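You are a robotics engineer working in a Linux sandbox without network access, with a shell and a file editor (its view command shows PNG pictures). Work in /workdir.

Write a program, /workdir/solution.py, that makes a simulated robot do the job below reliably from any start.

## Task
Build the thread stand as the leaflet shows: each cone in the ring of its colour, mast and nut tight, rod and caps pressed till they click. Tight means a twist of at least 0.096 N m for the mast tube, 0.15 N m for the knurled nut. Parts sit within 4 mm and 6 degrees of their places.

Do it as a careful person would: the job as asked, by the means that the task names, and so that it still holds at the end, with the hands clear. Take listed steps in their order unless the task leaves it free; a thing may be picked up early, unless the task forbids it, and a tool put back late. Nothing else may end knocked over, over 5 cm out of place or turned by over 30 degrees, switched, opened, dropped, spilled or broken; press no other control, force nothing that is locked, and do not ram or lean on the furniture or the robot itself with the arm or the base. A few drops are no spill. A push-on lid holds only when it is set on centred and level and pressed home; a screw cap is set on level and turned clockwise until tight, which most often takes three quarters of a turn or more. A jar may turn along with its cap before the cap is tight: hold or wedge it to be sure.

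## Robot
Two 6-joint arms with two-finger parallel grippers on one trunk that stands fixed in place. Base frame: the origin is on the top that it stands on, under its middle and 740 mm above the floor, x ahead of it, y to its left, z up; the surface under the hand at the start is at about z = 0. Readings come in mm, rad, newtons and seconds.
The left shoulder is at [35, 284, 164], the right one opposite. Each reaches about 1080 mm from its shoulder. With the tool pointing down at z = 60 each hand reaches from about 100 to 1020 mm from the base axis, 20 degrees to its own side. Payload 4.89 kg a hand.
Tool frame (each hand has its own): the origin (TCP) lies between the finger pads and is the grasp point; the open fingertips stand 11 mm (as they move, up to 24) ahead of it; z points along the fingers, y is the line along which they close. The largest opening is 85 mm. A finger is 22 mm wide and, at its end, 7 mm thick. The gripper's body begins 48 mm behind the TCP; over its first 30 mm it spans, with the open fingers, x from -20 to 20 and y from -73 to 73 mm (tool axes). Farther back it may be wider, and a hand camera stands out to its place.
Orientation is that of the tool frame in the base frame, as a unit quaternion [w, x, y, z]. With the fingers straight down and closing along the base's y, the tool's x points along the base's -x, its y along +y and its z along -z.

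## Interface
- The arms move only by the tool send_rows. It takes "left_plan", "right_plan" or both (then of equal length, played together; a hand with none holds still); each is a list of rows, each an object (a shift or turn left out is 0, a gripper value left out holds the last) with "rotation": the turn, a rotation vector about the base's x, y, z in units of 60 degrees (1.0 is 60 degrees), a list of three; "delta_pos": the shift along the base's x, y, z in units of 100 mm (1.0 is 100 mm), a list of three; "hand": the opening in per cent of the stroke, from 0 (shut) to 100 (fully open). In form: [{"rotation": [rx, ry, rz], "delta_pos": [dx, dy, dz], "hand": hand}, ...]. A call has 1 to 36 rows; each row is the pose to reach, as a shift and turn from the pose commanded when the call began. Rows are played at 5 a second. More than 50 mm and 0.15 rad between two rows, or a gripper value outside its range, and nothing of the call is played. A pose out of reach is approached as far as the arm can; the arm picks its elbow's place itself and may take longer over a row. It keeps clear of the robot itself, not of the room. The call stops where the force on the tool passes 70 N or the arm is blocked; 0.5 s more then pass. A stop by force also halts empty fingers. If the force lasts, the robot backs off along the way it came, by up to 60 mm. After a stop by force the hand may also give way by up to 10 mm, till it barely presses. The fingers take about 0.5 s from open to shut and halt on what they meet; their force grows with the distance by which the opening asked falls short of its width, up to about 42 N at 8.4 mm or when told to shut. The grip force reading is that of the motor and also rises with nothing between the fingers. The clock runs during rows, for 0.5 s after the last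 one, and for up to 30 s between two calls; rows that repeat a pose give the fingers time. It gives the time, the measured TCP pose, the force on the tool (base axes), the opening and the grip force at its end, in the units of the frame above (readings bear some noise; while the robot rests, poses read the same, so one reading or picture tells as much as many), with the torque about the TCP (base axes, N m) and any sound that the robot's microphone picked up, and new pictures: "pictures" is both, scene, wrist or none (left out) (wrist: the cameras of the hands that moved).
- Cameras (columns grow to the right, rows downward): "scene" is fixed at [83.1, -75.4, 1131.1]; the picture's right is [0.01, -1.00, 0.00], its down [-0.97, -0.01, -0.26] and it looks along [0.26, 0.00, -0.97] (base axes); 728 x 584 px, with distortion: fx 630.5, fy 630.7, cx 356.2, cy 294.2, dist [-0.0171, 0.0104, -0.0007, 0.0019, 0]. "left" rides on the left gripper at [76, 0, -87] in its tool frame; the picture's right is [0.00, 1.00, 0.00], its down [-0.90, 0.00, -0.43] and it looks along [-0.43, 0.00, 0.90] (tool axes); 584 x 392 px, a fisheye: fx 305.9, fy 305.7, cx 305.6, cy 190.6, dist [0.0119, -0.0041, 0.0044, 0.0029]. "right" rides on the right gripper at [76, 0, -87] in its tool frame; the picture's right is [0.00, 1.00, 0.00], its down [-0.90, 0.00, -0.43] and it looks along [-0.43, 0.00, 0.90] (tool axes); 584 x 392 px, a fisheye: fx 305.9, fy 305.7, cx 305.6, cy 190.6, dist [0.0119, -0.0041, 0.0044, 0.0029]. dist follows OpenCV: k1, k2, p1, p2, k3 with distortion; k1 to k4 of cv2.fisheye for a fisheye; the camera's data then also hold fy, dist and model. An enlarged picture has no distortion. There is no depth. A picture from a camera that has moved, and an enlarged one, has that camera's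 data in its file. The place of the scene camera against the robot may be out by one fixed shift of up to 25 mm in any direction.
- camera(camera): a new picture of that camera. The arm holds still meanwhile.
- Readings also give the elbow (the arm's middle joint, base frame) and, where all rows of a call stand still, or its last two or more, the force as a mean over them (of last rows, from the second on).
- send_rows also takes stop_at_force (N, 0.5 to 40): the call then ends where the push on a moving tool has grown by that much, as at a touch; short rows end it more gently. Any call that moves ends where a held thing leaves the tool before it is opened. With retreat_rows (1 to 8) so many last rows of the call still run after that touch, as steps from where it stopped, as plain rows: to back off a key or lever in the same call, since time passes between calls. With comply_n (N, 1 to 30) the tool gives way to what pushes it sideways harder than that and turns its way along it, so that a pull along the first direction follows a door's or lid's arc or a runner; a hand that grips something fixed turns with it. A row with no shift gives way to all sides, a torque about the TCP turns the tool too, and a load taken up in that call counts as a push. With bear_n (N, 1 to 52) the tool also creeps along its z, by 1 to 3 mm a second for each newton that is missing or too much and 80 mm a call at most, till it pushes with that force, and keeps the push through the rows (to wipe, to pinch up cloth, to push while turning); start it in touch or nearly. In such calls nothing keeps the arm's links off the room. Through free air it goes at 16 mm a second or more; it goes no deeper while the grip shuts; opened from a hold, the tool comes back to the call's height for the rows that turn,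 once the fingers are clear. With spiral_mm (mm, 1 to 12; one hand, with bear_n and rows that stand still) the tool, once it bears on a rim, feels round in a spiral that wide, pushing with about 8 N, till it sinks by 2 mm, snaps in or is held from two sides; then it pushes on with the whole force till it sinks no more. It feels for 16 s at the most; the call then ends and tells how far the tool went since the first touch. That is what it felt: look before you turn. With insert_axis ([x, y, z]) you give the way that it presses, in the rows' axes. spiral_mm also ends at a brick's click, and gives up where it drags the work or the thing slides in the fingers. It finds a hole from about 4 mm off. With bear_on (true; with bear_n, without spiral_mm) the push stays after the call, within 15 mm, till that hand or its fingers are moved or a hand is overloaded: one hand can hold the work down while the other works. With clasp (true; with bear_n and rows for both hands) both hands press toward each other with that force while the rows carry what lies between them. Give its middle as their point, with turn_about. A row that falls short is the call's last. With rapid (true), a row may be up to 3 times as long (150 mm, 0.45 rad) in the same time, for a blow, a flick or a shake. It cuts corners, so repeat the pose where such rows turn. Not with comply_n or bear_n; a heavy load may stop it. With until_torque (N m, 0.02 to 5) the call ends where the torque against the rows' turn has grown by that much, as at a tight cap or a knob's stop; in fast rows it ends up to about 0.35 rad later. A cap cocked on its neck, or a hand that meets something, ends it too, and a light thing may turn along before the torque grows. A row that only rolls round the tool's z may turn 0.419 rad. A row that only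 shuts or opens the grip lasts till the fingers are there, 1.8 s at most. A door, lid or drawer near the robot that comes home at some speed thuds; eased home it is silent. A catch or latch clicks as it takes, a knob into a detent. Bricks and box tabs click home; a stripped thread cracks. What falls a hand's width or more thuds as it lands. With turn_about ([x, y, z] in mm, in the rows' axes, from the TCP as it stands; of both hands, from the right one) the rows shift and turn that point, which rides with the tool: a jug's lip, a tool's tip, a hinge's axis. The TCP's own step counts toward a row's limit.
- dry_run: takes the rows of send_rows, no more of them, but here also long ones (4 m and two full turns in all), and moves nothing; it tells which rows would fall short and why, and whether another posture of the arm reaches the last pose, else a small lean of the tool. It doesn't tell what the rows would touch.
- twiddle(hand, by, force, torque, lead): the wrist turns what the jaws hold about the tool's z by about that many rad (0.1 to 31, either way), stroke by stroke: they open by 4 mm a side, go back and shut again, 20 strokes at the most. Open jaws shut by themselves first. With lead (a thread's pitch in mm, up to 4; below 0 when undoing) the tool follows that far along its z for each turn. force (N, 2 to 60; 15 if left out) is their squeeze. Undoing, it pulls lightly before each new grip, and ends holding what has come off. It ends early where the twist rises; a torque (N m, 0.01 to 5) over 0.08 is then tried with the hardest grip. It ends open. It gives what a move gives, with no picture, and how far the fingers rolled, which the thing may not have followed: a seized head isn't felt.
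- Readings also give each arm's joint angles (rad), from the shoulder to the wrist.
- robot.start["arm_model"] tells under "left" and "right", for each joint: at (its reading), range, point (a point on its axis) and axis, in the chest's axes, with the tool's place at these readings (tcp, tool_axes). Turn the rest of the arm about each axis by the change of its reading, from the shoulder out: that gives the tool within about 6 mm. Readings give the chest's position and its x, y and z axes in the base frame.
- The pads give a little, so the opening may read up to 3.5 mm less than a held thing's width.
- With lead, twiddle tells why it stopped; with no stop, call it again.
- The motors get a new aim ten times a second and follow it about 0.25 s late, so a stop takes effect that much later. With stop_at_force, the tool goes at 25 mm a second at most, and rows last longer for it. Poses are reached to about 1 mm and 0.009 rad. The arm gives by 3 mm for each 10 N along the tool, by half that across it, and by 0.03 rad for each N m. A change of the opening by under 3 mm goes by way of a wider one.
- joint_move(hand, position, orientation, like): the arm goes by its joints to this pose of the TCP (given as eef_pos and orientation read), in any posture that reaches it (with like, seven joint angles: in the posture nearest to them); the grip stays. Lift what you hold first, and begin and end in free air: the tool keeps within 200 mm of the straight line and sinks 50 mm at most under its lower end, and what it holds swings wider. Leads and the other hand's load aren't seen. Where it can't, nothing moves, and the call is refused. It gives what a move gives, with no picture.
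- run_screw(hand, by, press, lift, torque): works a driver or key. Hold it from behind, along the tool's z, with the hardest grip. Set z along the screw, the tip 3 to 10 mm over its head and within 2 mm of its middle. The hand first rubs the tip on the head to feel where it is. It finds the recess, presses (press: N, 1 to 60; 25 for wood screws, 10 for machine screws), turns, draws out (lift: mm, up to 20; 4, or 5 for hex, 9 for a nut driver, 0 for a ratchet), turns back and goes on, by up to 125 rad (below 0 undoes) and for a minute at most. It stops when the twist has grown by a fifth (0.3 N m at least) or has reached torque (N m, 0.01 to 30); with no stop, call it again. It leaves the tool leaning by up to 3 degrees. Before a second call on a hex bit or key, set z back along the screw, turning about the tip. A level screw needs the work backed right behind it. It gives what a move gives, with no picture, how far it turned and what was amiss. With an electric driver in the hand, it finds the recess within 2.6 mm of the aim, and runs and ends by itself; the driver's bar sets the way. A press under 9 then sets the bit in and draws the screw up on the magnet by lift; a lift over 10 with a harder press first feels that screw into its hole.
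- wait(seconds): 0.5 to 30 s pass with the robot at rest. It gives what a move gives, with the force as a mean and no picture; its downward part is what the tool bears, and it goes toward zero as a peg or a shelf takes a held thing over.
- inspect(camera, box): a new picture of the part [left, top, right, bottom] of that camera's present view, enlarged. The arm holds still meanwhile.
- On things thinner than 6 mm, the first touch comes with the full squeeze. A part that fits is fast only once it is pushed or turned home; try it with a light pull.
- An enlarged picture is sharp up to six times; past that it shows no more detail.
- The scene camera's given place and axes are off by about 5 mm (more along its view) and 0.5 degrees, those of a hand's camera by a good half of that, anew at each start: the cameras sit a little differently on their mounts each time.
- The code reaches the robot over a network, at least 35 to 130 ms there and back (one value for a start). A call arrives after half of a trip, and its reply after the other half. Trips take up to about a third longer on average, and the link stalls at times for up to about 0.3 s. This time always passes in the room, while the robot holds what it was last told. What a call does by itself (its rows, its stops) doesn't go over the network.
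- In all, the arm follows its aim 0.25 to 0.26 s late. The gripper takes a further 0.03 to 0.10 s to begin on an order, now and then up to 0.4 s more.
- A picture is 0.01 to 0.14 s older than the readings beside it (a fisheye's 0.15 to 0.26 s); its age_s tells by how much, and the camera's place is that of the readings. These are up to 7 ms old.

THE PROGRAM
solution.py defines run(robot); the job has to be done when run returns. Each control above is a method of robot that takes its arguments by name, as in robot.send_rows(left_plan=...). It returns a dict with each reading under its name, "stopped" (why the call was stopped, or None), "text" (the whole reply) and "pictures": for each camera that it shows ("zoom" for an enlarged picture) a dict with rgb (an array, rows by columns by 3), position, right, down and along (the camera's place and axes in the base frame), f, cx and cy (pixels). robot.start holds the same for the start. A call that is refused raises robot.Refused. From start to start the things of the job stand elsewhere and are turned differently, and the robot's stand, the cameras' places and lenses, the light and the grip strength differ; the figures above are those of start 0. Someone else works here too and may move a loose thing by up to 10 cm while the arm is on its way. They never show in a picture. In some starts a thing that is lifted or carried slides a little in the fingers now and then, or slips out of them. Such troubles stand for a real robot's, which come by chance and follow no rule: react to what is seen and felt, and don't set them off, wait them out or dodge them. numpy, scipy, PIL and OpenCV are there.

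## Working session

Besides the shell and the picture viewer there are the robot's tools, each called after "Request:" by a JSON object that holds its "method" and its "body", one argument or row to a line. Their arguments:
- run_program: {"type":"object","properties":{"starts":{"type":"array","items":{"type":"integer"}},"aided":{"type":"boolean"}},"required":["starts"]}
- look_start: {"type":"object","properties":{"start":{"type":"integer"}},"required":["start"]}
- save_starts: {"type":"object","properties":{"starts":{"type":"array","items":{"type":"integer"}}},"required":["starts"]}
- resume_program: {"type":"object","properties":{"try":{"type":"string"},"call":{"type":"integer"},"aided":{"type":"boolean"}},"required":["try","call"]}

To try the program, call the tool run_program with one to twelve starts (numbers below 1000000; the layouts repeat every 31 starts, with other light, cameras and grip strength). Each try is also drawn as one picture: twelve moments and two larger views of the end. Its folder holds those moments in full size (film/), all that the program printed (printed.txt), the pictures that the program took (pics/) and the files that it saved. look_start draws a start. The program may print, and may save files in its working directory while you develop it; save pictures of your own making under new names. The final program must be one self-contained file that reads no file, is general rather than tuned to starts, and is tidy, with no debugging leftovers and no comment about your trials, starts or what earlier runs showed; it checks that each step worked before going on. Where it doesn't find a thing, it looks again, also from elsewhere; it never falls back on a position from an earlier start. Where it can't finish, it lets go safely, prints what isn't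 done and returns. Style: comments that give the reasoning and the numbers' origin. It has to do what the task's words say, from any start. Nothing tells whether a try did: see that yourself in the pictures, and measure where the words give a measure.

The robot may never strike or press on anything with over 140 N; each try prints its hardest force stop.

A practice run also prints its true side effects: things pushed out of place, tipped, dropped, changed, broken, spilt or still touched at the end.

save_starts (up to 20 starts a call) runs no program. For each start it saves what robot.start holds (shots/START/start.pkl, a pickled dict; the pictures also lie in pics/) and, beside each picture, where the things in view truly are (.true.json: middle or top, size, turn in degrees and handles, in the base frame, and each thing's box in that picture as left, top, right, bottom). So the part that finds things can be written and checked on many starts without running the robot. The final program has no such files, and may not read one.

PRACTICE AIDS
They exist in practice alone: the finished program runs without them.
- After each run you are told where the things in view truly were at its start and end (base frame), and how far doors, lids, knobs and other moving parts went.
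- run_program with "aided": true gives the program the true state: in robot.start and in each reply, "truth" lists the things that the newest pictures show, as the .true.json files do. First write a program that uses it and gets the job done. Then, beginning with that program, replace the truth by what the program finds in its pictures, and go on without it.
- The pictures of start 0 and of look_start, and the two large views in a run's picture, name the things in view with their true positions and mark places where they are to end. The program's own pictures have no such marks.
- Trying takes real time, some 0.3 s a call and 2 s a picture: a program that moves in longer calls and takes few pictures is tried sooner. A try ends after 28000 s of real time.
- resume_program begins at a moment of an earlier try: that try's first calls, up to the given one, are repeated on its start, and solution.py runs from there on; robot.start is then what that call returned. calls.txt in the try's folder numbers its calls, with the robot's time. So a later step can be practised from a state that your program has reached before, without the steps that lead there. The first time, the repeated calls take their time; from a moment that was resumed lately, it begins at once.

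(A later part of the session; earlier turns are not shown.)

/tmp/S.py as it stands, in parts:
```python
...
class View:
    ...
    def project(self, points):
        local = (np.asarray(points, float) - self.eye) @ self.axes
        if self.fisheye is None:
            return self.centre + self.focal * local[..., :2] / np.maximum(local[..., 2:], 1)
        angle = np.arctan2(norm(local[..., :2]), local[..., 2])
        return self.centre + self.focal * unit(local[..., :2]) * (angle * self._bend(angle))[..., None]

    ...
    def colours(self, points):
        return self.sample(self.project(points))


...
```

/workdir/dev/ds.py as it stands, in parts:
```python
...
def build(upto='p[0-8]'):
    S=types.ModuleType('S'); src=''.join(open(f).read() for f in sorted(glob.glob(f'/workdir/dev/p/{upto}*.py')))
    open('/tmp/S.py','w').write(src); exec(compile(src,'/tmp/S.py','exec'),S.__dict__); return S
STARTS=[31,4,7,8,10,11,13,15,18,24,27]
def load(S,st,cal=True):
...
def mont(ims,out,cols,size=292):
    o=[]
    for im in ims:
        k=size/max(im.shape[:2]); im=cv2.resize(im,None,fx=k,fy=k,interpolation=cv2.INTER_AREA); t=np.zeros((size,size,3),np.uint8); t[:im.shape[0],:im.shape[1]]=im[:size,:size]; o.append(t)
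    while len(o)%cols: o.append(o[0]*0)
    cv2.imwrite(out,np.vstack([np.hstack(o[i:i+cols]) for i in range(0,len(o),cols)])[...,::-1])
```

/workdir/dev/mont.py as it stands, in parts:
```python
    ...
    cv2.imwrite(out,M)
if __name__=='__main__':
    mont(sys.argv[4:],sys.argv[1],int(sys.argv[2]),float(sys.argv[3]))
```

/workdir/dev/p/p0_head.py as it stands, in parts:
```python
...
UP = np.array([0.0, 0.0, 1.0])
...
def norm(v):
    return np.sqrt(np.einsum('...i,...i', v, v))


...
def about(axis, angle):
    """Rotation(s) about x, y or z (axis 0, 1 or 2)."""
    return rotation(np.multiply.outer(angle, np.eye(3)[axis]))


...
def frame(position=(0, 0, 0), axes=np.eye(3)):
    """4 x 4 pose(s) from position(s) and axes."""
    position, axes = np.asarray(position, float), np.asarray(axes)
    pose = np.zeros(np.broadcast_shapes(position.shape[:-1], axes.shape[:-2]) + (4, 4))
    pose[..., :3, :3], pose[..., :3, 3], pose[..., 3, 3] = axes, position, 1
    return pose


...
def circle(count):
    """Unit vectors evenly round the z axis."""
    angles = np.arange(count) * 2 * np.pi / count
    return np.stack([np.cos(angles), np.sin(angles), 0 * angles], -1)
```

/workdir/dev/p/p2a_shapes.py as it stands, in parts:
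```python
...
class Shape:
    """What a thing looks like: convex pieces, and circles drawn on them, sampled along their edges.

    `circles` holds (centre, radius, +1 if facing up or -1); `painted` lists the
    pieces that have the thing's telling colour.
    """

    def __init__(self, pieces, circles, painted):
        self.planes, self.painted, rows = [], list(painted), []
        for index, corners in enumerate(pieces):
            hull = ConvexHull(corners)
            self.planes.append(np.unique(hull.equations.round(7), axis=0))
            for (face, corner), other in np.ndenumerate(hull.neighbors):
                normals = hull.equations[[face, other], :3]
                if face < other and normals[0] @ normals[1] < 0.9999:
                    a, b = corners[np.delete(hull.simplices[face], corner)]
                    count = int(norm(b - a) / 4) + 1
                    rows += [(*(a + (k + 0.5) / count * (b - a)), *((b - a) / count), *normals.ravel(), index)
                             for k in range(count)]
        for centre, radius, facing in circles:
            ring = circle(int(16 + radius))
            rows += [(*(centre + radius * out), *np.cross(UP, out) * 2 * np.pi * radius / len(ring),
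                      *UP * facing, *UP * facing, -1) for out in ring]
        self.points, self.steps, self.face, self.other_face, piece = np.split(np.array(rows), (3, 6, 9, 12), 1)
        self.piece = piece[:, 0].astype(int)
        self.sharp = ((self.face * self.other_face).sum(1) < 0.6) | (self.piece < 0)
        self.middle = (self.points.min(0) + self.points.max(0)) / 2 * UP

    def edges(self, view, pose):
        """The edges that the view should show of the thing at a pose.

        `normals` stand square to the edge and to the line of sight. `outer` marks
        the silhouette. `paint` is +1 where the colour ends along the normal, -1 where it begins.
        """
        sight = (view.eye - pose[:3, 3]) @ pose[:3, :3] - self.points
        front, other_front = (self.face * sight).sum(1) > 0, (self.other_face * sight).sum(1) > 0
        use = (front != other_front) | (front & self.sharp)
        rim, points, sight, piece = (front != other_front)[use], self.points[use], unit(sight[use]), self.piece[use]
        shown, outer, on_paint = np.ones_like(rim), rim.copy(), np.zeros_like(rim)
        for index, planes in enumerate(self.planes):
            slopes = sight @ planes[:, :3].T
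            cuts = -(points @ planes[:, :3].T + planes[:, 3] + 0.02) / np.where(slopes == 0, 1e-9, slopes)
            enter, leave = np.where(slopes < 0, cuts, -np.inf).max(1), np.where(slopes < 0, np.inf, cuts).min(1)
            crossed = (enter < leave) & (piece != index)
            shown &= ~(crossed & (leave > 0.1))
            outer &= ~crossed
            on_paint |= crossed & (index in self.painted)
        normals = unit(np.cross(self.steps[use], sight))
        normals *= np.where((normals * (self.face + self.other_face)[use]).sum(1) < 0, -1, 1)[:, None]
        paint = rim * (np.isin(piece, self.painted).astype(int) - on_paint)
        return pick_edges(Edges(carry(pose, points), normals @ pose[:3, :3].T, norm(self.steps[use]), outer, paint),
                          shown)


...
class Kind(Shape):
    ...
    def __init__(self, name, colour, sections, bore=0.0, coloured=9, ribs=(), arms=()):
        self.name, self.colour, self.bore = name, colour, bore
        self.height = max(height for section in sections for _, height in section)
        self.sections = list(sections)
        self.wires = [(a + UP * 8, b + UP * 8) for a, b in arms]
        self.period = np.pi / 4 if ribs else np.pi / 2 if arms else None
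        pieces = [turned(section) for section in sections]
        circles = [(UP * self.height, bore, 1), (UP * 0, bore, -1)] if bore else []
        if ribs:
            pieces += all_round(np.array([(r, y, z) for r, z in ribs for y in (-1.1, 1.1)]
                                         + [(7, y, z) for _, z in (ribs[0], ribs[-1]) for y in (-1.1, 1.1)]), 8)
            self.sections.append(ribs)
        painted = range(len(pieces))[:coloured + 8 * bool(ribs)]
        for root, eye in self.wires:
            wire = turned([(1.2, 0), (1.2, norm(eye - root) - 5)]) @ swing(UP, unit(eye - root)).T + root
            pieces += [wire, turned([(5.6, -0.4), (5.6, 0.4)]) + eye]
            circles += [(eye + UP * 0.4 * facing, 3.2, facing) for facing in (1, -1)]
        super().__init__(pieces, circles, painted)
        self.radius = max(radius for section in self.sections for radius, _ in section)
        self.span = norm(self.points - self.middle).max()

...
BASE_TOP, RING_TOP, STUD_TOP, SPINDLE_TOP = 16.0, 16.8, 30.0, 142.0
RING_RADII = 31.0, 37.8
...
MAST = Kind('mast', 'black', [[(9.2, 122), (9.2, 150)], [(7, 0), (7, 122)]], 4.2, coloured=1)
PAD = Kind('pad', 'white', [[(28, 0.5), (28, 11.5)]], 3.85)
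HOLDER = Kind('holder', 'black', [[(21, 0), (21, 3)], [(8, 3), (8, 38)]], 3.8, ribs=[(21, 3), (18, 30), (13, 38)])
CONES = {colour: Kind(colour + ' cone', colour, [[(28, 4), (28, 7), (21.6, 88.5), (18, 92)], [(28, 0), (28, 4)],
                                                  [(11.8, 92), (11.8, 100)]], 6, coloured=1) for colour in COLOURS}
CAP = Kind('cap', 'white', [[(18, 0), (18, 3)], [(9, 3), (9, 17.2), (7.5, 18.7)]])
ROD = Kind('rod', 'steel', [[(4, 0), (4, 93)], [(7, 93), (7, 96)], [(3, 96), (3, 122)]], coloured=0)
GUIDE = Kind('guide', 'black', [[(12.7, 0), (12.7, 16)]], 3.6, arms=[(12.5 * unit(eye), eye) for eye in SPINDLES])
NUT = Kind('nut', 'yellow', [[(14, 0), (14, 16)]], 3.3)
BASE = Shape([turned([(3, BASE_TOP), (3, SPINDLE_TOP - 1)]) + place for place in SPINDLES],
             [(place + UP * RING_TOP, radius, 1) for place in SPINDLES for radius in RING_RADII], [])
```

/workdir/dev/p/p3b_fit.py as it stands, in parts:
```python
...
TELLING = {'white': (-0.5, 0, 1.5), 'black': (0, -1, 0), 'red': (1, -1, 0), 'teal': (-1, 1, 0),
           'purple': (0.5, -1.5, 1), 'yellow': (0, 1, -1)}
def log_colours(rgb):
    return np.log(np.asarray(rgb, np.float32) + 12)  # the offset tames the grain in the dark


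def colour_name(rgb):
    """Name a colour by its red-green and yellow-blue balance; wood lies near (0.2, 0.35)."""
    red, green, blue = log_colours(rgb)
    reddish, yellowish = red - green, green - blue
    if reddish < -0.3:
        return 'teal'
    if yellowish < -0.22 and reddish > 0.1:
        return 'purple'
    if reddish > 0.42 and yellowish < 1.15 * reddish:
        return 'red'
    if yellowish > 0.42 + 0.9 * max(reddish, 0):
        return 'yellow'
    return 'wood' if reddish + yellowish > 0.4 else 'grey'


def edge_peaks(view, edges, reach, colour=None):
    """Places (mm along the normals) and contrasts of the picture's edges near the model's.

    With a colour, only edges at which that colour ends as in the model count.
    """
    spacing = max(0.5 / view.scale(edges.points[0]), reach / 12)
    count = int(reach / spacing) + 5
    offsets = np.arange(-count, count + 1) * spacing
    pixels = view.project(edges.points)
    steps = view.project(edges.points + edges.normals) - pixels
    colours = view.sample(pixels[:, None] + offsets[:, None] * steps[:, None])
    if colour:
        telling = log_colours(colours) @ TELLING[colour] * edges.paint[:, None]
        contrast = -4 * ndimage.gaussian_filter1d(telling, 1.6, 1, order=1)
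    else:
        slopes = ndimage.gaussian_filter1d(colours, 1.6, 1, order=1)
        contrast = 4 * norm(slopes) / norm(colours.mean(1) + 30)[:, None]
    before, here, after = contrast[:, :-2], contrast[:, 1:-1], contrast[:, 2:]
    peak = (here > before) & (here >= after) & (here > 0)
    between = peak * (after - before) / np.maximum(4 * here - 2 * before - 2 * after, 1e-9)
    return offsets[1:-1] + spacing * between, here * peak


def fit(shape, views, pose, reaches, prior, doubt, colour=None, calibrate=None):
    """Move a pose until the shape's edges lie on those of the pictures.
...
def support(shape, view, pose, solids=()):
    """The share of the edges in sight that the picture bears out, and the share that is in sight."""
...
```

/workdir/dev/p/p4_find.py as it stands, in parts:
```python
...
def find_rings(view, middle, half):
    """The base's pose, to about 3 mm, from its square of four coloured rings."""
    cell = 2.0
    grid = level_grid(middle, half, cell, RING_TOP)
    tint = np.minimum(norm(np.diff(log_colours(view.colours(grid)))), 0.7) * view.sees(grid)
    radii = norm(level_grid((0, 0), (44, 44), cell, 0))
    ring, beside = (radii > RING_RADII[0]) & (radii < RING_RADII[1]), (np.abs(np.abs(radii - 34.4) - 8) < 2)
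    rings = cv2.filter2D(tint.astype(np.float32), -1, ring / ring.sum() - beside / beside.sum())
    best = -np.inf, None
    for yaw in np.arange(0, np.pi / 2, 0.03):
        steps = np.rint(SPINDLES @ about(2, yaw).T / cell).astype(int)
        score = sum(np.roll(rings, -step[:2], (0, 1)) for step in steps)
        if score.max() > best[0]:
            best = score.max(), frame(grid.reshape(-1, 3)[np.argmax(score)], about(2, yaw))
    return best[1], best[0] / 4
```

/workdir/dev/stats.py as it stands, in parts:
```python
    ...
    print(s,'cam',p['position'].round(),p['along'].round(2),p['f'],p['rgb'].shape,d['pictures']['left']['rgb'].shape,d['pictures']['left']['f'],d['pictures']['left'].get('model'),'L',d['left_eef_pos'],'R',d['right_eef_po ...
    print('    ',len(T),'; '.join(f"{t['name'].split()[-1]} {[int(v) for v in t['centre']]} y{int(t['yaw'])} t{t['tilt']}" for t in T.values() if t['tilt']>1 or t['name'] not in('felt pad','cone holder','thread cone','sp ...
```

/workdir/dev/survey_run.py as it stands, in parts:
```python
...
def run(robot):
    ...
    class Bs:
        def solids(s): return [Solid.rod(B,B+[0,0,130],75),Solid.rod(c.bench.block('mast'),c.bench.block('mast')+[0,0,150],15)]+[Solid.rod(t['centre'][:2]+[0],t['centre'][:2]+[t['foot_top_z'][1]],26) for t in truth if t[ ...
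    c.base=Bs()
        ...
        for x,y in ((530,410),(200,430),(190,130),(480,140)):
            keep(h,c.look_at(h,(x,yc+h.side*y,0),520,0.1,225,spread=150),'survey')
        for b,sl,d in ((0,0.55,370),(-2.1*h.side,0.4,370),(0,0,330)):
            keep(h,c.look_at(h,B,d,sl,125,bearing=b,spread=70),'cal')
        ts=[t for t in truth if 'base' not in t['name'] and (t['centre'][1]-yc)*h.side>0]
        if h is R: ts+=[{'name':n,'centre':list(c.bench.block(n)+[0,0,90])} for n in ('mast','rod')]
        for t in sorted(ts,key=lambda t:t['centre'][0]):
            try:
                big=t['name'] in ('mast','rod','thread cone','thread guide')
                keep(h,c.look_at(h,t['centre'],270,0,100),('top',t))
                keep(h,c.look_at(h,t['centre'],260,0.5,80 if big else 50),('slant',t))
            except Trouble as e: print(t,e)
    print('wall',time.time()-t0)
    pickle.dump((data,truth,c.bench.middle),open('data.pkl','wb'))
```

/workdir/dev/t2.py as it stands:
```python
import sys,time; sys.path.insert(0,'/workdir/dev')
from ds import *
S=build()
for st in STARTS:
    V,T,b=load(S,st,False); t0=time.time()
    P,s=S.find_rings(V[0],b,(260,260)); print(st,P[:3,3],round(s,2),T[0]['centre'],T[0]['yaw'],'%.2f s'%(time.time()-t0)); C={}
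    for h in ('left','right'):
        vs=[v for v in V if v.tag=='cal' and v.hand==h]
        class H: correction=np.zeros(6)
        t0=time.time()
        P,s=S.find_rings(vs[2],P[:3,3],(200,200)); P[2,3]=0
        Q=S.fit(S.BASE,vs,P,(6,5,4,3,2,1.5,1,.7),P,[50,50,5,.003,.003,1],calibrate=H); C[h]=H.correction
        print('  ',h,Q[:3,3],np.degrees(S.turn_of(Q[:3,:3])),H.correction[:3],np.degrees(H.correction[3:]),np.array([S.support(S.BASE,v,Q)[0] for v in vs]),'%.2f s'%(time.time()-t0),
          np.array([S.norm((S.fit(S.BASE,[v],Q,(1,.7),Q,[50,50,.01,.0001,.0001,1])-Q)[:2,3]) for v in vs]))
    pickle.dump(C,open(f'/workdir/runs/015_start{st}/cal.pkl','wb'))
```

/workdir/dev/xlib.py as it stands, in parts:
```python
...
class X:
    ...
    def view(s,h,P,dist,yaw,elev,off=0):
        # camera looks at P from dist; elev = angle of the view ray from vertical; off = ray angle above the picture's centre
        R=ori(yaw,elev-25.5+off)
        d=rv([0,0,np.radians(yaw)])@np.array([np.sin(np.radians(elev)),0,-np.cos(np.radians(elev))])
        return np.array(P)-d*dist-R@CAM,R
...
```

```bash
cd /workdir; python3 - <<'E'
p='dev/p/p2a_shapes.py'; s=open(p).read()
s=s.replace("""    `circles` holds (centre, radius, +1 if facing up or -1); `painted` lists the
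    pieces that have the thing's telling colour.
""","""    `painted` lists the pieces that have the thing's telling colour. `circles` holds
    (centre, radius, +1 facing up or -1 down, +1 if that colour is inside or -1 outside).
""")
s=s.replace("*normals.ravel(), index)","*normals.ravel(), index, 0)").replace("for centre, radius, facing in circles","for centre, radius, facing, paint in circles").replace("*UP * facing, -1) for out","*UP * facing, -1, paint) for out")
s=s.replace("""self.other_face, piece = np.split(np.array(rows), (3, 6, 9, 12), 1)
        self.piece = piece[:, 0].astype(int)""","""self.other_face, rest = np.split(np.array(rows), (3, 6, 9, 12), 1)
        self.piece, self.paint = rest.astype(int).T""")
s=s.replace("np.where((normals * (self.face + self.other_face)[use]).sum(1) < 0, -1, 1)","np.where(rim & ((normals * (self.face + self.other_face)[use]).sum(1) < 0), -1, 1)")
s=s.replace("paint = rim * (np.isin(piece, self.painted).astype(int) - on_paint)","paint = rim * (np.isin(piece, self.painted).astype(int) - on_paint) + self.paint[use]")
s=s.replace("bore, 1), (UP * 0, bore, -1)]","bore, 1, 0), (UP * 0, bore, -1, 0)]").replace("3.2, facing) for","3.2, facing, 0) for")
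s=s.replace("[(place + UP * RING_TOP, radius, 1) for place in SPINDLES for radius in RING_RADII], [])","""[(place + UP * RING_TOP, radius, 1, paint)
              for place in SPINDLES for radius, paint in zip(RING_RADII, (-1, 1))], [])""")
open(p,'w').write(s)
p='dev/p/p3b_fit.py'; s=open(p).read()
s=s.replace('''def colour_name(''','''def likeness(rgb, colour):
    """Grows with the likeness to a colour; for 'ring', to any strong colour."""
    if colour == 'ring':
        return np.minimum(norm(np.diff(log_colours(rgb))), 0.7)
    return log_colours(rgb) @ np.float32(TELLING[colour])


def colour_name(''')
s=s.replace("""        telling = log_colours(colours) @ TELLING[colour] * edges.paint[:, None]
        contrast = -4 * ndimage.gaussian_filter1d(telling, 1.6, 1, order=1)""","""        contrast = -4 * ndimage.gaussian_filter1d(likeness(colours, colour) * edges.paint[:, None], 1.6, 1, order=1)""")
open(p,'w').write(s)
p='dev/p/p4_find.py'; s=open(p).read()
s=s.replace("np.minimum(norm(np.diff(log_colours(view.colours(grid)))), 0.7) *","likeness(view.colours(grid), 'ring') *")
open(p,'w').write(s)
s=open('dev/t2.py').read()
s=s.replace("Q=S.fit(S.BASE,vs,P,(6,5,4,3,2,1.5,1,.7),P,","Q=S.fit(S.BASE,vs,P,(14,9,5,3),P,[50,50,5,.003,.003,1],'ring',H); Q=S.fit(S.BASE,vs,Q,(2,1.5,1,.7),P,")
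open('dev/t2.py','w').write(s)
E
python3 dev/t2.py | grep -v '^[0-9]' | cut -c1-150
cat > dev/t3.py <<'E'
# fit from the truth with both close views; residual statistics per model edge, overlays
import sys,time,collections; sys.path.insert(0,'/workdir/dev')
from ds import *
S=build()
K={'felt pad':S.PAD,'cone holder':S.HOLDER,'spool cap':S.CAP,'thread guide':S.GUIDE,'thread cone':S.CONES['red'],'mast':S.MAST,'rod':S.ROD}
def draw(v,k,P,crop=True):
    e=k.edges(v,P); px=v.project(e.points); lo=px.min(0)-15; w=(px.max(0)-lo).max()+15; z=600/w
    im=cv2.warpAffine(v.rgb,np.array([[z,0,-lo[0]*z],[0,z,-lo[1]*z]]),(600,600),flags=cv2.INTER_CUBIC)
    if k is S.HOLDER: im=(255*(im/255.)**.6).astype(np.uint8)
    for p,o in zip((px-lo)*z,e.outer): cv2.circle(im,tuple(np.rint(p*8).astype(int)),10,(0,255,0) if o else (255,0,255),-1,cv2.LINE_AA,3)
    return im
if __name__=='__main__':
  ims={}; R=collections.defaultdict(list)
  for st in STARTS:
    V,T,b=load(S,st)
    for a,c in zip(V,V[1:]):
        if a.tag!='top' or c.tag!='slant' or a.t.get('tilt',1): continue
        k=K[a.t['name']]; P=S.frame(a.t['centre'][:2]+[a.t['foot_top_z'][0]],S.about(2,np.radians(a.t['yaw'])))
        best=None
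        for sp in ((0,.2,.4,.6) if k is S.HOLDER else (0,)):
            P1=P@S.frame(axes=S.about(2,sp))
            Q=S.fit(k,[a,c],P1,(2.5,1.5,1,.7),P1,[3,3,.5,.005,.005,.3]); s=[S.support(k,v,Q)[0] for v in (a,c)]
            if best is None or sum(s)>sum(best[1]): best=Q,s
        Q,s=best; R[k.name,'err'].append(np.r_[(Q-P)[:3,3],s])
        if st in (10,) : ims[k.name]=[draw(v,k,Q) for v in (a,c)]
        for v in (a,c):
            e=k.edges(v,Q); pl,co=S.edge_peaks(v,e,1.5); i=(co/(1+pl**2)).argmax(1); d=pl[np.arange(len(i)),i]; co=co[np.arange(len(i)),i]
            L=(e.points-Q[:3,3])@Q[:3,:3]
            if k is not S.GUIDE:
              for l,dd,o,cc in zip(L,d,e.outer,co): R[k.name,(v.tag,int(round(l[2])),int(round(S.norm(l[:2]))),bool(o))].append((dd,cc))
  for key in sorted(R,key=str):
    x=np.array(R[key])
    if key[1]=='err': print(key,len(x),x.mean(0),x.std(0),x.min(0)[3:])
    elif len(x)>(150 if key[0]!='holder' else 40) and (key[0]!='holder' or key[1][3]): print(key,len(x),np.percentile(x[:,0],(25,50,75)),np.median(x[:,1]).round(2))
  mont([i[j] for j in (0,1) for i in ims.values()],'/workdir/v/a.png',4,480)
E
python3 dev/t3.py
```

```text
   left [367.12 -69.68  -0.4 ] [ 0.09  0.01 -0.15] [-1.31 -1.83  0.84] [ 0.41 -0.04  0.13] [0.95 0.94 0.95] 0.15 s [0.01 0.03 0.03]
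   right [366.59 -69.78   0.1 ] [ 0.08 -0.16 -0.24] [ 1.15 -0.23 -2.99] [-0.18  0.01  0.23] [0.93 0.98 0.94] 0.15 s [0.08 0.16 0.09]
   left [ 379.55 -156.89   -0.55] [-0.07 -0.05 79.69] [ 0.65 -2.61  1.52] [0.01 0.12 0.05] [0.96 0.97 0.96] 0.17 s [0.01 0.02 0.01]
   right [ 378.75 -156.29    0.89] [-0.07  0.   79.69] [ 1.33 -3.27 -2.94] [-0.04 -0.05 -0.15] [0.96 0.98 0.96] 0.16 s [0.01 0.   0.  ]
   left [334.69 -14.42   0.04] [-0.04  0.05 87.7 ] [0.95 2.33 4.56] [-0.19 -0.    0.32] [0.95 0.95 0.93] 0.17 s [0. 0. 0.]
   right [336.19 -14.49   0.78] [-0.11  0.02 87.57] [0.33 2.1  1.92] [ 0.16 -0.15  0.33] [0.95 0.97 0.95] 0.25 s [0.03 0.05 0.03]
   left [336.93  63.55  -0.4 ] [-0.03 -0.11 -0.1 ] [-3.46  2.08  1.64] [-0.23 -0.37 -0.16] [0.96 0.93 0.94] 0.16 s [0.05 0.13 0.06]
   right [336.43  64.18   0.66] [ 0.06  0.11 89.87] [0.66 4.23 2.68] [ 0.02  0.34 -0.05] [0.96 0.99 0.96] 0.16 s [0.05 0.09 0.05]
   left [ 427.34 -161.47    2.86] [ 0.15 -0.04 87.75] [-1.19  1.84 -4.54] [ 0.13 -0.23  0.89] [0.94 0.93 0.93] 0.17 s [0.06 0.2  0.13]
   right [ 410.07 -185.89    0.33] [-0.01 -0.18 88.28] [ 0.75 -2.16  5.06] [-0.23 -0.12  0.6 ] [0.93 0.98 0.95] 0.22 s [0.09 0.22 0.13]
   left [327.01 120.37  -0.82] [-0.09  0.04  4.88] [-0.21  0.52  0.12] [-0.09  0.16  0.28] [0.95 0.92 0.92] 0.15 s [0.01 0.02 0.01]
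   right [326.82 121.96   0.32] [-0.15  0.16  5.  ] [ 0.18  3.08 -1.61] [-0.04  0.31 -0.33] [0.97 0.99 0.95] 0.15 s [0.05 0.1  0.07]
   left [400.3   42.19  -0.21] [0.01 0.03 5.9 ] [-1.55  0.61 -4.53] [0.17 0.25 0.01] [0.94 0.9  0.91] 0.17 s [0.01 0.03 0.02]
   right [399.93  43.    -0.3 ] [-0.04  0.05  5.86] [ 4.18 -2.22 -4.97] [-0.14 -0.05  0.04] [0.94 0.99 0.92] 0.21 s [0.01 0.01 0.01]
   left [340.45 121.85  -0.32] [ 0.03  0.01 -0.86] [ 3.11  2.13 -3.82] [0.07 0.1  0.32] [0.95 0.91 0.94] 0.17 s [0. 0. 0.]
   right [338.9  122.59   1.24] [-0.02  0.1  -0.74] [-0.91 -0.5   0.15] [ 0.27  0.01 -0.16] [0.96 0.98 0.96] 0.16 s [0.02 0.05 0.03]
   left [375.21  45.34  -0.89] [ 0.03  0.08 85.4 ] [-2.08  1.94 -6.63] [-0.36 -0.14  0.01] [0.96 0.93 0.95] 0.15 s [0.01 0.   0.  ]
   right [375.03  44.58   0.05] [ 0.03  0.08 85.45] [-0.13  1.1   1.13] [ 0.12  0.2  -0.16] [0.96 0.99 0.94] 0.15 s [0.   0.01 0.01]
   left [347.5  -63.25  -0.75] [0.06 0.06 1.13] [1.77 1.99 2.61] [ 0.12 -0.21  0.18] [0.97 0.95 0.95] 0.16 s [0.01 0.05 0.04]
   right [348.3  -63.79   0.09] [-0.05  0.07  1.5 ] [-0.93 -1.9   4.12] [ 0.24  0.09 -0.23] [0.96 0.99 0.96] 0.20 s [0.05 0.08 0.05]
   left [ 333.28 -176.98   -0.36] [-0.02 -0.   81.11] [-1.34 -1.55 -1.76] [ 0.05 -0.01 -0.26] [0.95 0.95 0.94] 0.15 s [0.01 0.02 0.02]
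   right [ 332.17 -176.72    0.32] [-0.02  0.15 81.47] [3.74 0.84 5.22] [ 0.22 -0.09 -0.05] [0.97 0.99 0.96] 0.16 s [0.07 0.13 0.08]
('cap', 'err') 19 [0.09 0.14 0.85 0.99 0.91] [0.85 0.94 0.52 0.04 0.08] [0.81 0.61]
('cap', ('slant', 0, 18, True)) 277 [-0.95 -0.34 -0.02] 0.54
('cap', ('slant', 17, 9, False)) 239 [-0.06  0.09  0.48] 0.24
('cap', ('slant', 3, 18, False)) 277 [-0.06 -0.01  0.04] 0.5
('cap', ('slant', 3, 18, True)) 331 [-0.04  0.01  0.07] 0.47
('cap', ('slant', 3, 9, False)) 217 [-0.48 -0.24  0.2 ] 0.12
('cap', ('top', 17, 9, False)) 456 [-0.02  0.04  0.12] 0.2
('cap', ('top', 3, 18, True)) 608 [-0.02  0.04  0.14] 0.49
('guide', 'err') 11 [-0.    0.2   0.49  0.79  0.78] [0.72 0.62 0.27 0.06 0.06] [0.7 0.7]
('holder', 'err') 42 [-0.03  0.08  0.75  0.89  0.81] [0.81 0.8  0.47 0.13 0.12] [0.52 0.45]
('holder', ('slant', 0, 21, True)) 671 [-0.12  0.    0.12] 0.29
('holder', ('slant', 13, 20, True)) 82 [0.5  0.71 0.91] 0.54
('holder', ('slant', 16, 20, True)) 78 [0.23 0.44 0.71] 0.49
('holder', ('slant', 17, 20, True)) 49 [0.14 0.41 0.69] 0.43
('holder', ('slant', 2, 21, True)) 55 [-0.21 -0.06  0.14] 0.35
('holder', ('slant', 20, 19, True)) 195 [-0.07  0.13  0.34] 0.4
('holder', ('slant', 24, 19, True)) 200 [-0.23 -0.03  0.12] 0.4
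('holder', ('slant', 28, 18, True)) 205 [-0.4  -0.22 -0.1 ] 0.39
('holder', ('slant', 3, 21, True)) 185 [-0.14  0.02  0.17] 0.41
('holder', ('slant', 30, 18, True)) 136 [-0.16  0.2   0.76] 0.46
('holder', ('slant', 31, 17, True)) 202 [-0.05  0.16  0.71] 0.36
('holder', ('slant', 34, 16, True)) 190 [0.05 0.56 0.69] 0.37
('holder', ('slant', 37, 14, True)) 173 [-0.01  0.07  0.16] 0.37
('holder', ('slant', 38, 12, True)) 150 [-0.14 -0.06  0.03] 0.4
('holder', ('slant', 38, 8, True)) 65 [0.02 0.06 0.14] 0.29
('holder', ('slant', 38, 9, True)) 126 [-0.15 -0.05  0.04] 0.31
('holder', ('slant', 5, 21, True)) 66 [0.09 0.25 0.5 ] 0.44
('holder', ('slant', 9, 20, True)) 65 [0.43 0.56 0.7 ] 0.49
('holder', ('top', 3, 21, True)) 1680 [-0.11 -0.02  0.11] 0.37
('holder', ('top', 5, 21, True)) 489 [-0.16 -0.01  0.18] 0.17
('pad', 'err') 36 [ 0.13 -0.03 -0.07  0.95  0.94] [0.77 0.58 0.5  0.07 0.03] [0.75 0.87]
('pad', ('slant', 0, 28, True)) 400 [-0.49 -0.37 -0.16] 0.32
('pad', ('slant', 1, 28, True)) 278 [-0.47 -0.33 -0.13] 0.31
('pad', ('slant', 11, 28, False)) 324 [-0.1   0.    0.07] 0.29
('pad', ('slant', 11, 28, True)) 447 [-0.11 -0.04  0.03] 0.38
('pad', ('slant', 11, 4, False)) 343 [-0.42 -0.14  0.26] 0.69
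('pad', ('slant', 12, 28, False)) 354 [-0.08  0.    0.08] 0.26
('pad', ('slant', 12, 28, True)) 459 [-0.13 -0.05  0.01] 0.38
('pad', ('slant', 12, 4, False)) 341 [-0.4  -0.1   0.32] 0.65
('pad', ('top', 11, 28, True)) 771 [-0.11 -0.02  0.06] 0.43
('pad', ('top', 11, 4, False)) 343 [-0.18 -0.11 -0.04] 0.88
('pad', ('top', 12, 28, True)) 797 [-0.09 -0.02  0.05] 0.43
('pad', ('top', 12, 4, False)) 341 [-0.17 -0.09 -0.02] 0.9
('red cone', 'err') 32 [ 0.07 -0.   -0.43  1.    0.91] [0.6  0.46 0.4  0.   0.07] [0.98 0.64]
('red cone', ('slant', 0, 28, True)) 600 [-0.42 -0.23 -0.08] 0.37
('red cone', ('slant', 100, 12, False)) 768 [-0.16  0.08  0.24] 0.41
('red cone', ('slant', 100, 6, False)) 704 [-0.28 -0.08  0.16] 0.47
('red cone', ('slant', 4, 28, False)) 1194 [-0.12  0.15  0.5 ] 0.36
('red cone', ('slant', 88, 22, True)) 405 [-0.24 -0.13 -0.04] 0.29
('red cone', ('slant', 89, 22, True)) 324 [-0.2  -0.1  -0.04] 0.32
('red cone', ('slant', 92, 12, False)) 359 [-0.08  0.03  0.12] 0.35
('red cone', ('top', 100, 12, False)) 768 [-0.14 -0.09 -0.03] 0.63
('red cone', ('top', 100, 6, False)) 704 [-0.16 -0.1  -0.05] 0.95
('red cone', ('top', 88, 22, True)) 723 [-0.15 -0.1  -0.05] 0.24
('red cone', ('top', 89, 22, True)) 589 [-0.14 -0.09 -0.03] 0.23
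```

View /workdir/v/a.png

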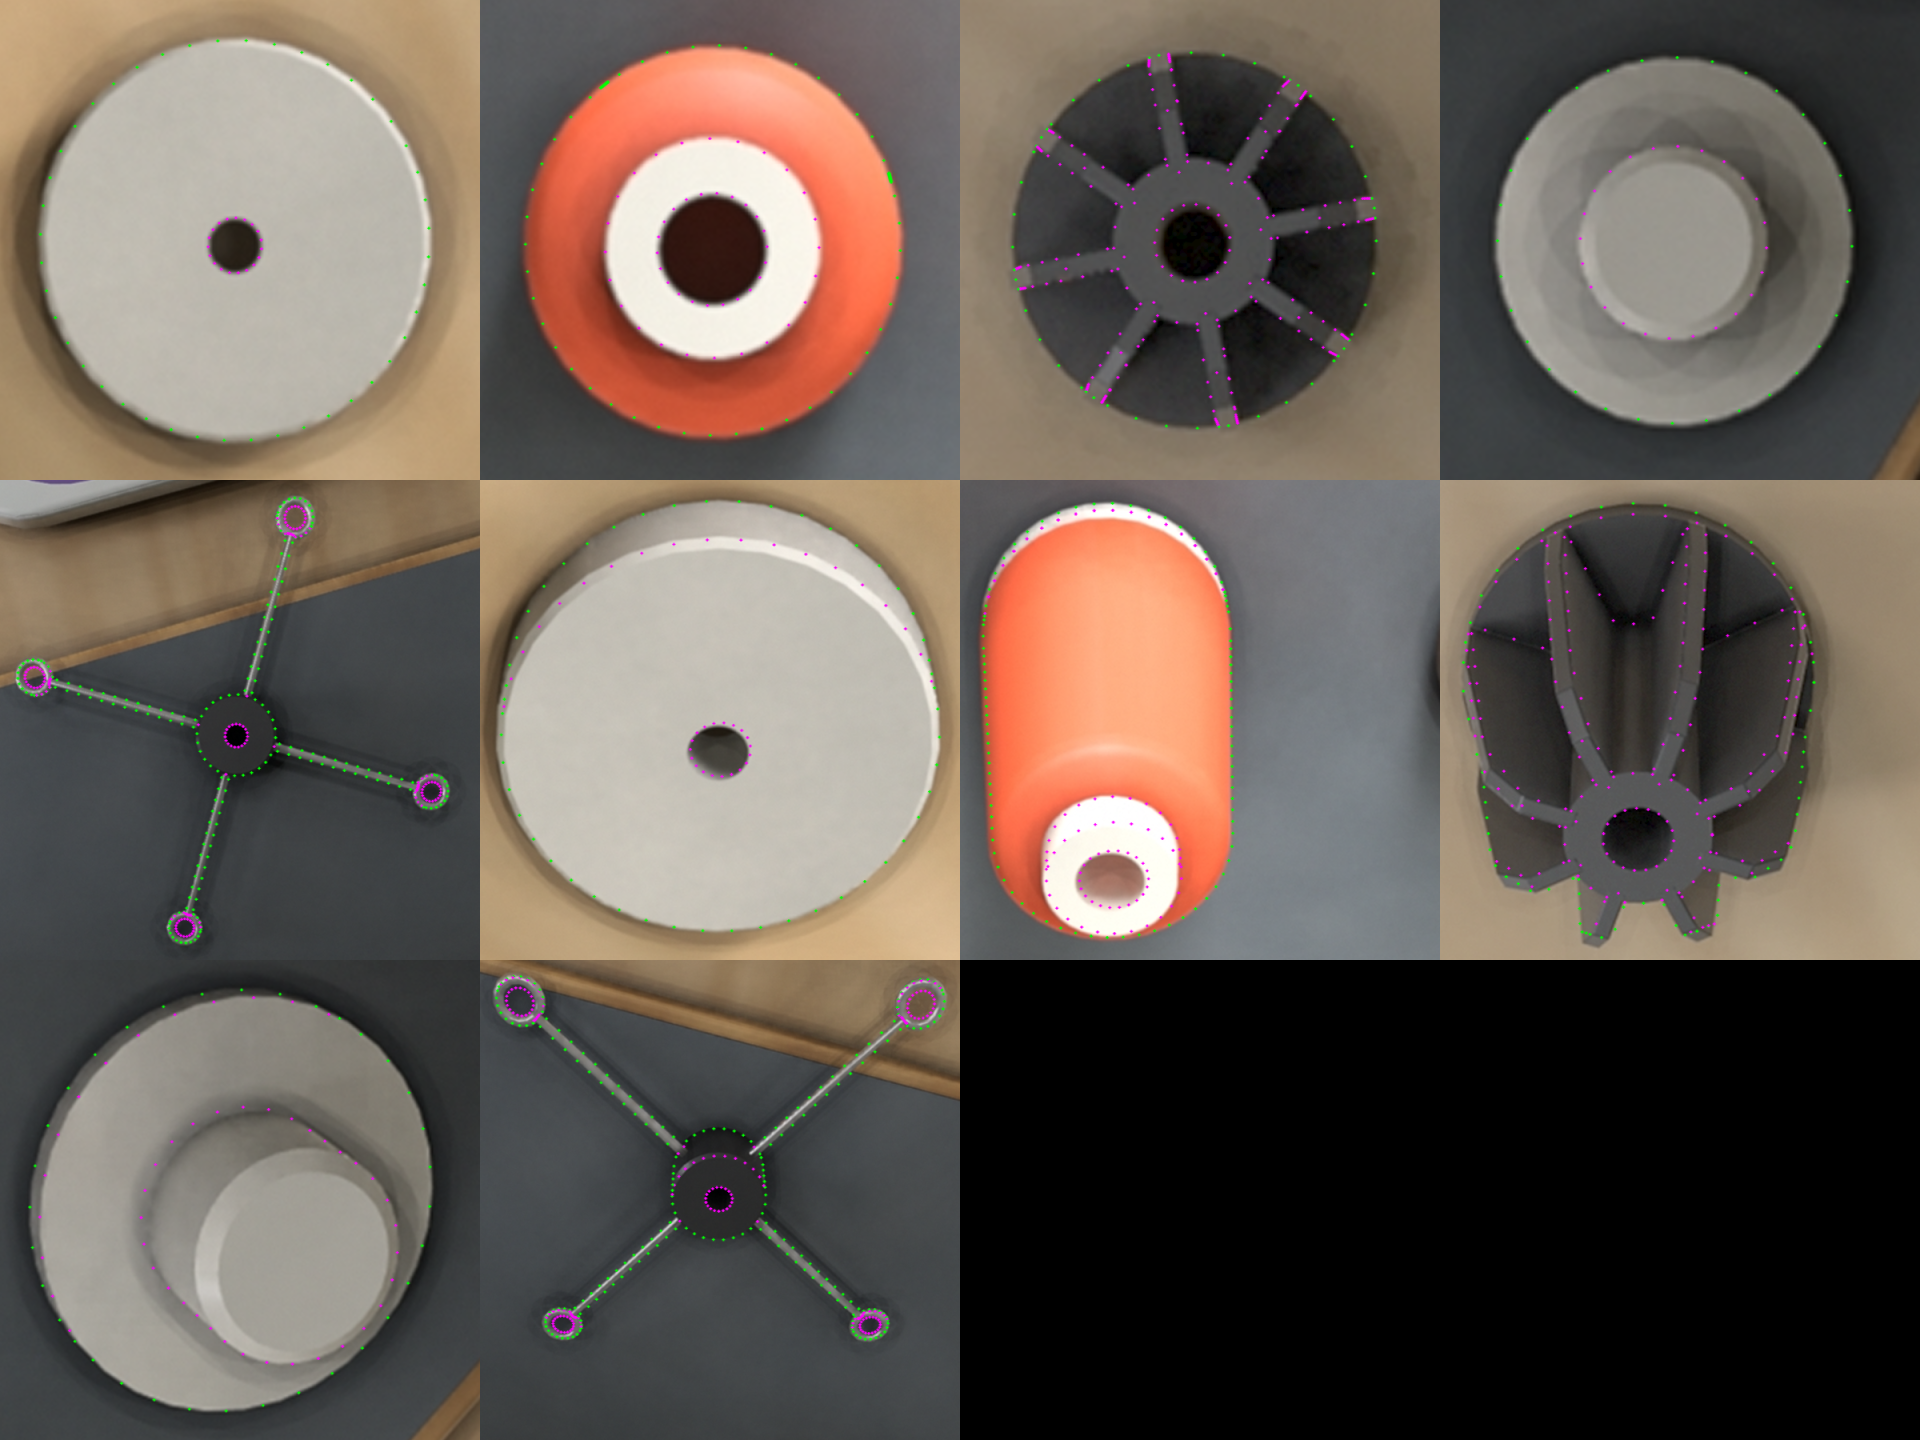

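```bash
cd /workdir; python3 - <<'E'
p='dev/p/p2a_shapes.py'; s=open(p).read()
s=s.replace("sum(1) < 0.6) |","sum(1) < 0.75) |")
s=s.replace("[[(28, 0.5), (28, 11.5)]], 3.85","[[(27, 0), (28, 1), (28, 11), (27, 12)]], 3.8")
s=s.replace("ribs=[(21, 3), (18, 30), (13, 38)]","ribs=[(21, 3), (21, 11), (16.8, 34), (13, 38)]")
s=s.replace("[(28, 4), (28, 7), (21.6, 88.5), (18, 92)]","[(25, 4), (28, 7), (21.6, 88), (18, 92)]").replace("(11.8, 92), (11.8, 100)","(11.7, 92), (11.7, 100)")
s=s.replace("[[(12.7, 0), (12.7, 16)]]","[[(12, 0), (13, 1), (13, 15), (12, 16)]]")
open(p,'w').write(s)
s=open('dev/t3.py').read()
s=s.replace("np.r_[(Q-P)[:3,3],s]","np.r_[(Q-P)[:3,3]-[0,0,.4 if a.hand=='right' else -.4],s]").replace("(co/(1+pl**2))","(co**2/(co**2+.01)/(1+4*pl**2)**2)").replace("if k is not S.GUIDE:","if 1:").replace("R[k.name,(v.tag","R[k.name if k is not S.GUIDE or S.norm(l[:2])<13.2 else 'x',(v.tag").replace("elif len(x)>","elif key[0]!='x' and len(x)>").replace("(150 if key[0]!='holder' else 40)","(150 if key[0] not in ('holder','guide') else 80)")
open('dev/t3.py','w').write(s)
E
python3 dev/t3.py
```

```text
('cap', 'err') 19 [0.13 0.08 0.49 0.94 0.89] [0.8  0.9  0.43 0.1  0.08] [0.55 0.57]
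('cap', ('slant', 0, 18, True)) 279 [-0.28 -0.07  0.05] 0.4
('cap', ('slant', 17, 9, False)) 456 [-0.08  0.01  0.12] 0.16
('cap', ('slant', 19, 7, False)) 456 [-0.07 -0.    0.07] 0.11
('cap', ('slant', 3, 18, False)) 279 [-0.06 -0.01  0.05] 0.48
('cap', ('slant', 3, 18, True)) 329 [-0.03  0.02  0.09] 0.46
('cap', ('slant', 3, 9, False)) 216 [-0.38 -0.13  0.26] 0.11
('cap', ('top', 17, 9, False)) 456 [-0.02  0.04  0.13] 0.19
('cap', ('top', 19, 7, False)) 456 [-0.09 -0.    0.08] 0.11
('cap', ('top', 3, 18, True)) 608 [-0.03  0.05  0.15] 0.48
('guide', 'err') 11 [-0.    0.16  0.18  0.79  0.78] [0.72 0.65 0.41 0.06 0.07] [0.68 0.67]
('guide', ('slant', 1, 13, True)) 126 [0.02 0.28 0.4 ] 0.19
('guide', ('slant', 15, 13, False)) 163 [-0.13  0.01  0.12] 0.17
('guide', ('slant', 15, 13, True)) 145 [-0.05  0.06  0.21] 0.1
('guide', ('slant', 16, 12, False)) 308 [-0.16 -0.01  0.14] 0.14
('guide', ('slant', 16, 4, False)) 209 [-0.12 -0.01  0.14] 0.71
('guide', ('top', 15, 13, True)) 264 [-0.4  -0.01  0.16] 0.17
('guide', ('top', 16, 12, False)) 308 [-0.17 -0.01  0.14] 0.16
('guide', ('top', 16, 4, False)) 209 [-0.3  -0.13  0.02] 0.75
('holder', 'err') 42 [-0.02  0.14  0.44  0.89  0.92] [0.82 0.8  0.45 0.12 0.11] [0.41 0.53]
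('holder', ('slant', 0, 21, True)) 672 [-0.08  0.01  0.1 ] 0.28
('holder', ('slant', 10, 21, True)) 91 [-0.16 -0.07  0.02] 0.43
('holder', ('slant', 13, 21, True)) 101 [-0.12  0.05  0.15] 0.43
('holder', ('slant', 17, 20, True)) 150 [-0.12  0.02  0.15] 0.36
('holder', ('slant', 21, 19, True)) 198 [-0.13  0.    0.12] 0.36
('holder', ('slant', 24, 19, True)) 201 [-0.13 -0.    0.11] 0.37
('holder', ('slant', 28, 18, True)) 202 [-0.16 -0.01  0.1 ] 0.39
('holder', ('slant', 3, 21, True)) 119 [-0.07  0.    0.08] 0.37
('holder', ('slant', 32, 17, True)) 199 [-0.1   0.03  0.13] 0.39
('holder', ('slant', 34, 17, True)) 147 [0.02 0.11 0.18] 0.34
('holder', ('slant', 35, 16, True)) 189 [-0.15 -0.07 -0.01] 0.32
('holder', ('slant', 37, 14, True)) 172 [-0.21 -0.15 -0.08] 0.34
('holder', ('slant', 38, 12, True)) 148 [-0.13 -0.05  0.02] 0.38
('holder', ('slant', 38, 9, True)) 124 [-0.12 -0.05  0.04] 0.31
('holder', ('slant', 4, 21, True)) 84 [-0.09  0.01  0.08] 0.42
('holder', ('slant', 7, 21, True)) 86 [-0.13 -0.05  0.04] 0.39
('holder', ('top', 10, 21, True)) 200 [-0.25 -0.13 -0.03] 0.09
('holder', ('top', 11, 21, True)) 336 [-0.06  0.06  0.19] 0.12
('holder', ('top', 13, 21, True)) 472 [-0.18 -0.07  0.04] 0.1
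('holder', ('top', 17, 20, True)) 379 [-0.17 -0.06  0.09] 0.15
('holder', ('top', 3, 21, True)) 1344 [-0.12 -0.02  0.07] 0.41
('holder', ('top', 4, 21, True)) 200 [-0.25 -0.13  0.06] 0.12
('holder', ('top', 7, 21, True)) 200 [-0.22 -0.11  0.03] 0.11
('pad', 'err') 36 [ 0.18 -0.02  0.8   0.86  0.94] [0.77 0.58 0.45 0.05 0.04] [0.74 0.76]
('pad', ('slant', 1, 28, True)) 680 [-0.13 -0.06  0.01] 0.3
('pad', ('slant', 11, 28, False)) 680 [-0.05 -0.    0.05] 0.27
('pad', ('slant', 11, 28, True)) 904 [-0.15 -0.08 -0.01] 0.38
('pad', ('slant', 12, 27, False)) 1584 [-0.1  -0.    0.09] 0.19
('pad', ('slant', 12, 4, False)) 684 [-0.01  0.03  0.07] 0.65
('pad', ('top', 11, 28, True)) 1568 [-0.14 -0.01  0.09] 0.42
('pad', ('top', 12, 27, False)) 1584 [-0.64  0.    0.58] 0.29
('pad', ('top', 12, 4, False)) 684 [-0.17 -0.06  0.03] 0.88
('red cone', 'err') 32 [ 0.22 -0.02  0.26  0.85  0.89] [0.63 0.47 0.37 0.03 0.04] [0.83 0.74]
('red cone', ('slant', 0, 28, True)) 603 [-0.06  0.03  0.12] 0.36
('red cone', ('slant', 100, 12, False)) 768 [-0.09  0.03  0.15] 0.4
('red cone', ('slant', 100, 6, False)) 704 [-0.19 -0.08  0.04] 0.48
('red cone', ('slant', 4, 28, False)) 603 [-0.47 -0.01  0.43] 0.32
('red cone', ('slant', 7, 28, False)) 597 [-0.3  -0.2  -0.07] 0.33
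('red cone', ('slant', 88, 22, True)) 728 [-0.12 -0.03  0.03] 0.27
('red cone', ('slant', 92, 12, False)) 361 [0.11 0.21 0.29] 0.35
('red cone', ('slant', 92, 18, False)) 1408 [-0.47 -0.01  0.39] 0.02
('red cone', ('top', 100, 12, False)) 768 [-0.06 -0.01  0.04] 0.63
('red cone', ('top', 100, 6, False)) 704 [-0.16 -0.11 -0.07] 0.95
('red cone', ('top', 88, 22, True)) 1310 [-0.13 -0.07 -0.02] 0.24
('red cone', ('top', 92, 18, False)) 1408 [-0.41  0.02  0.45] 0.02
```

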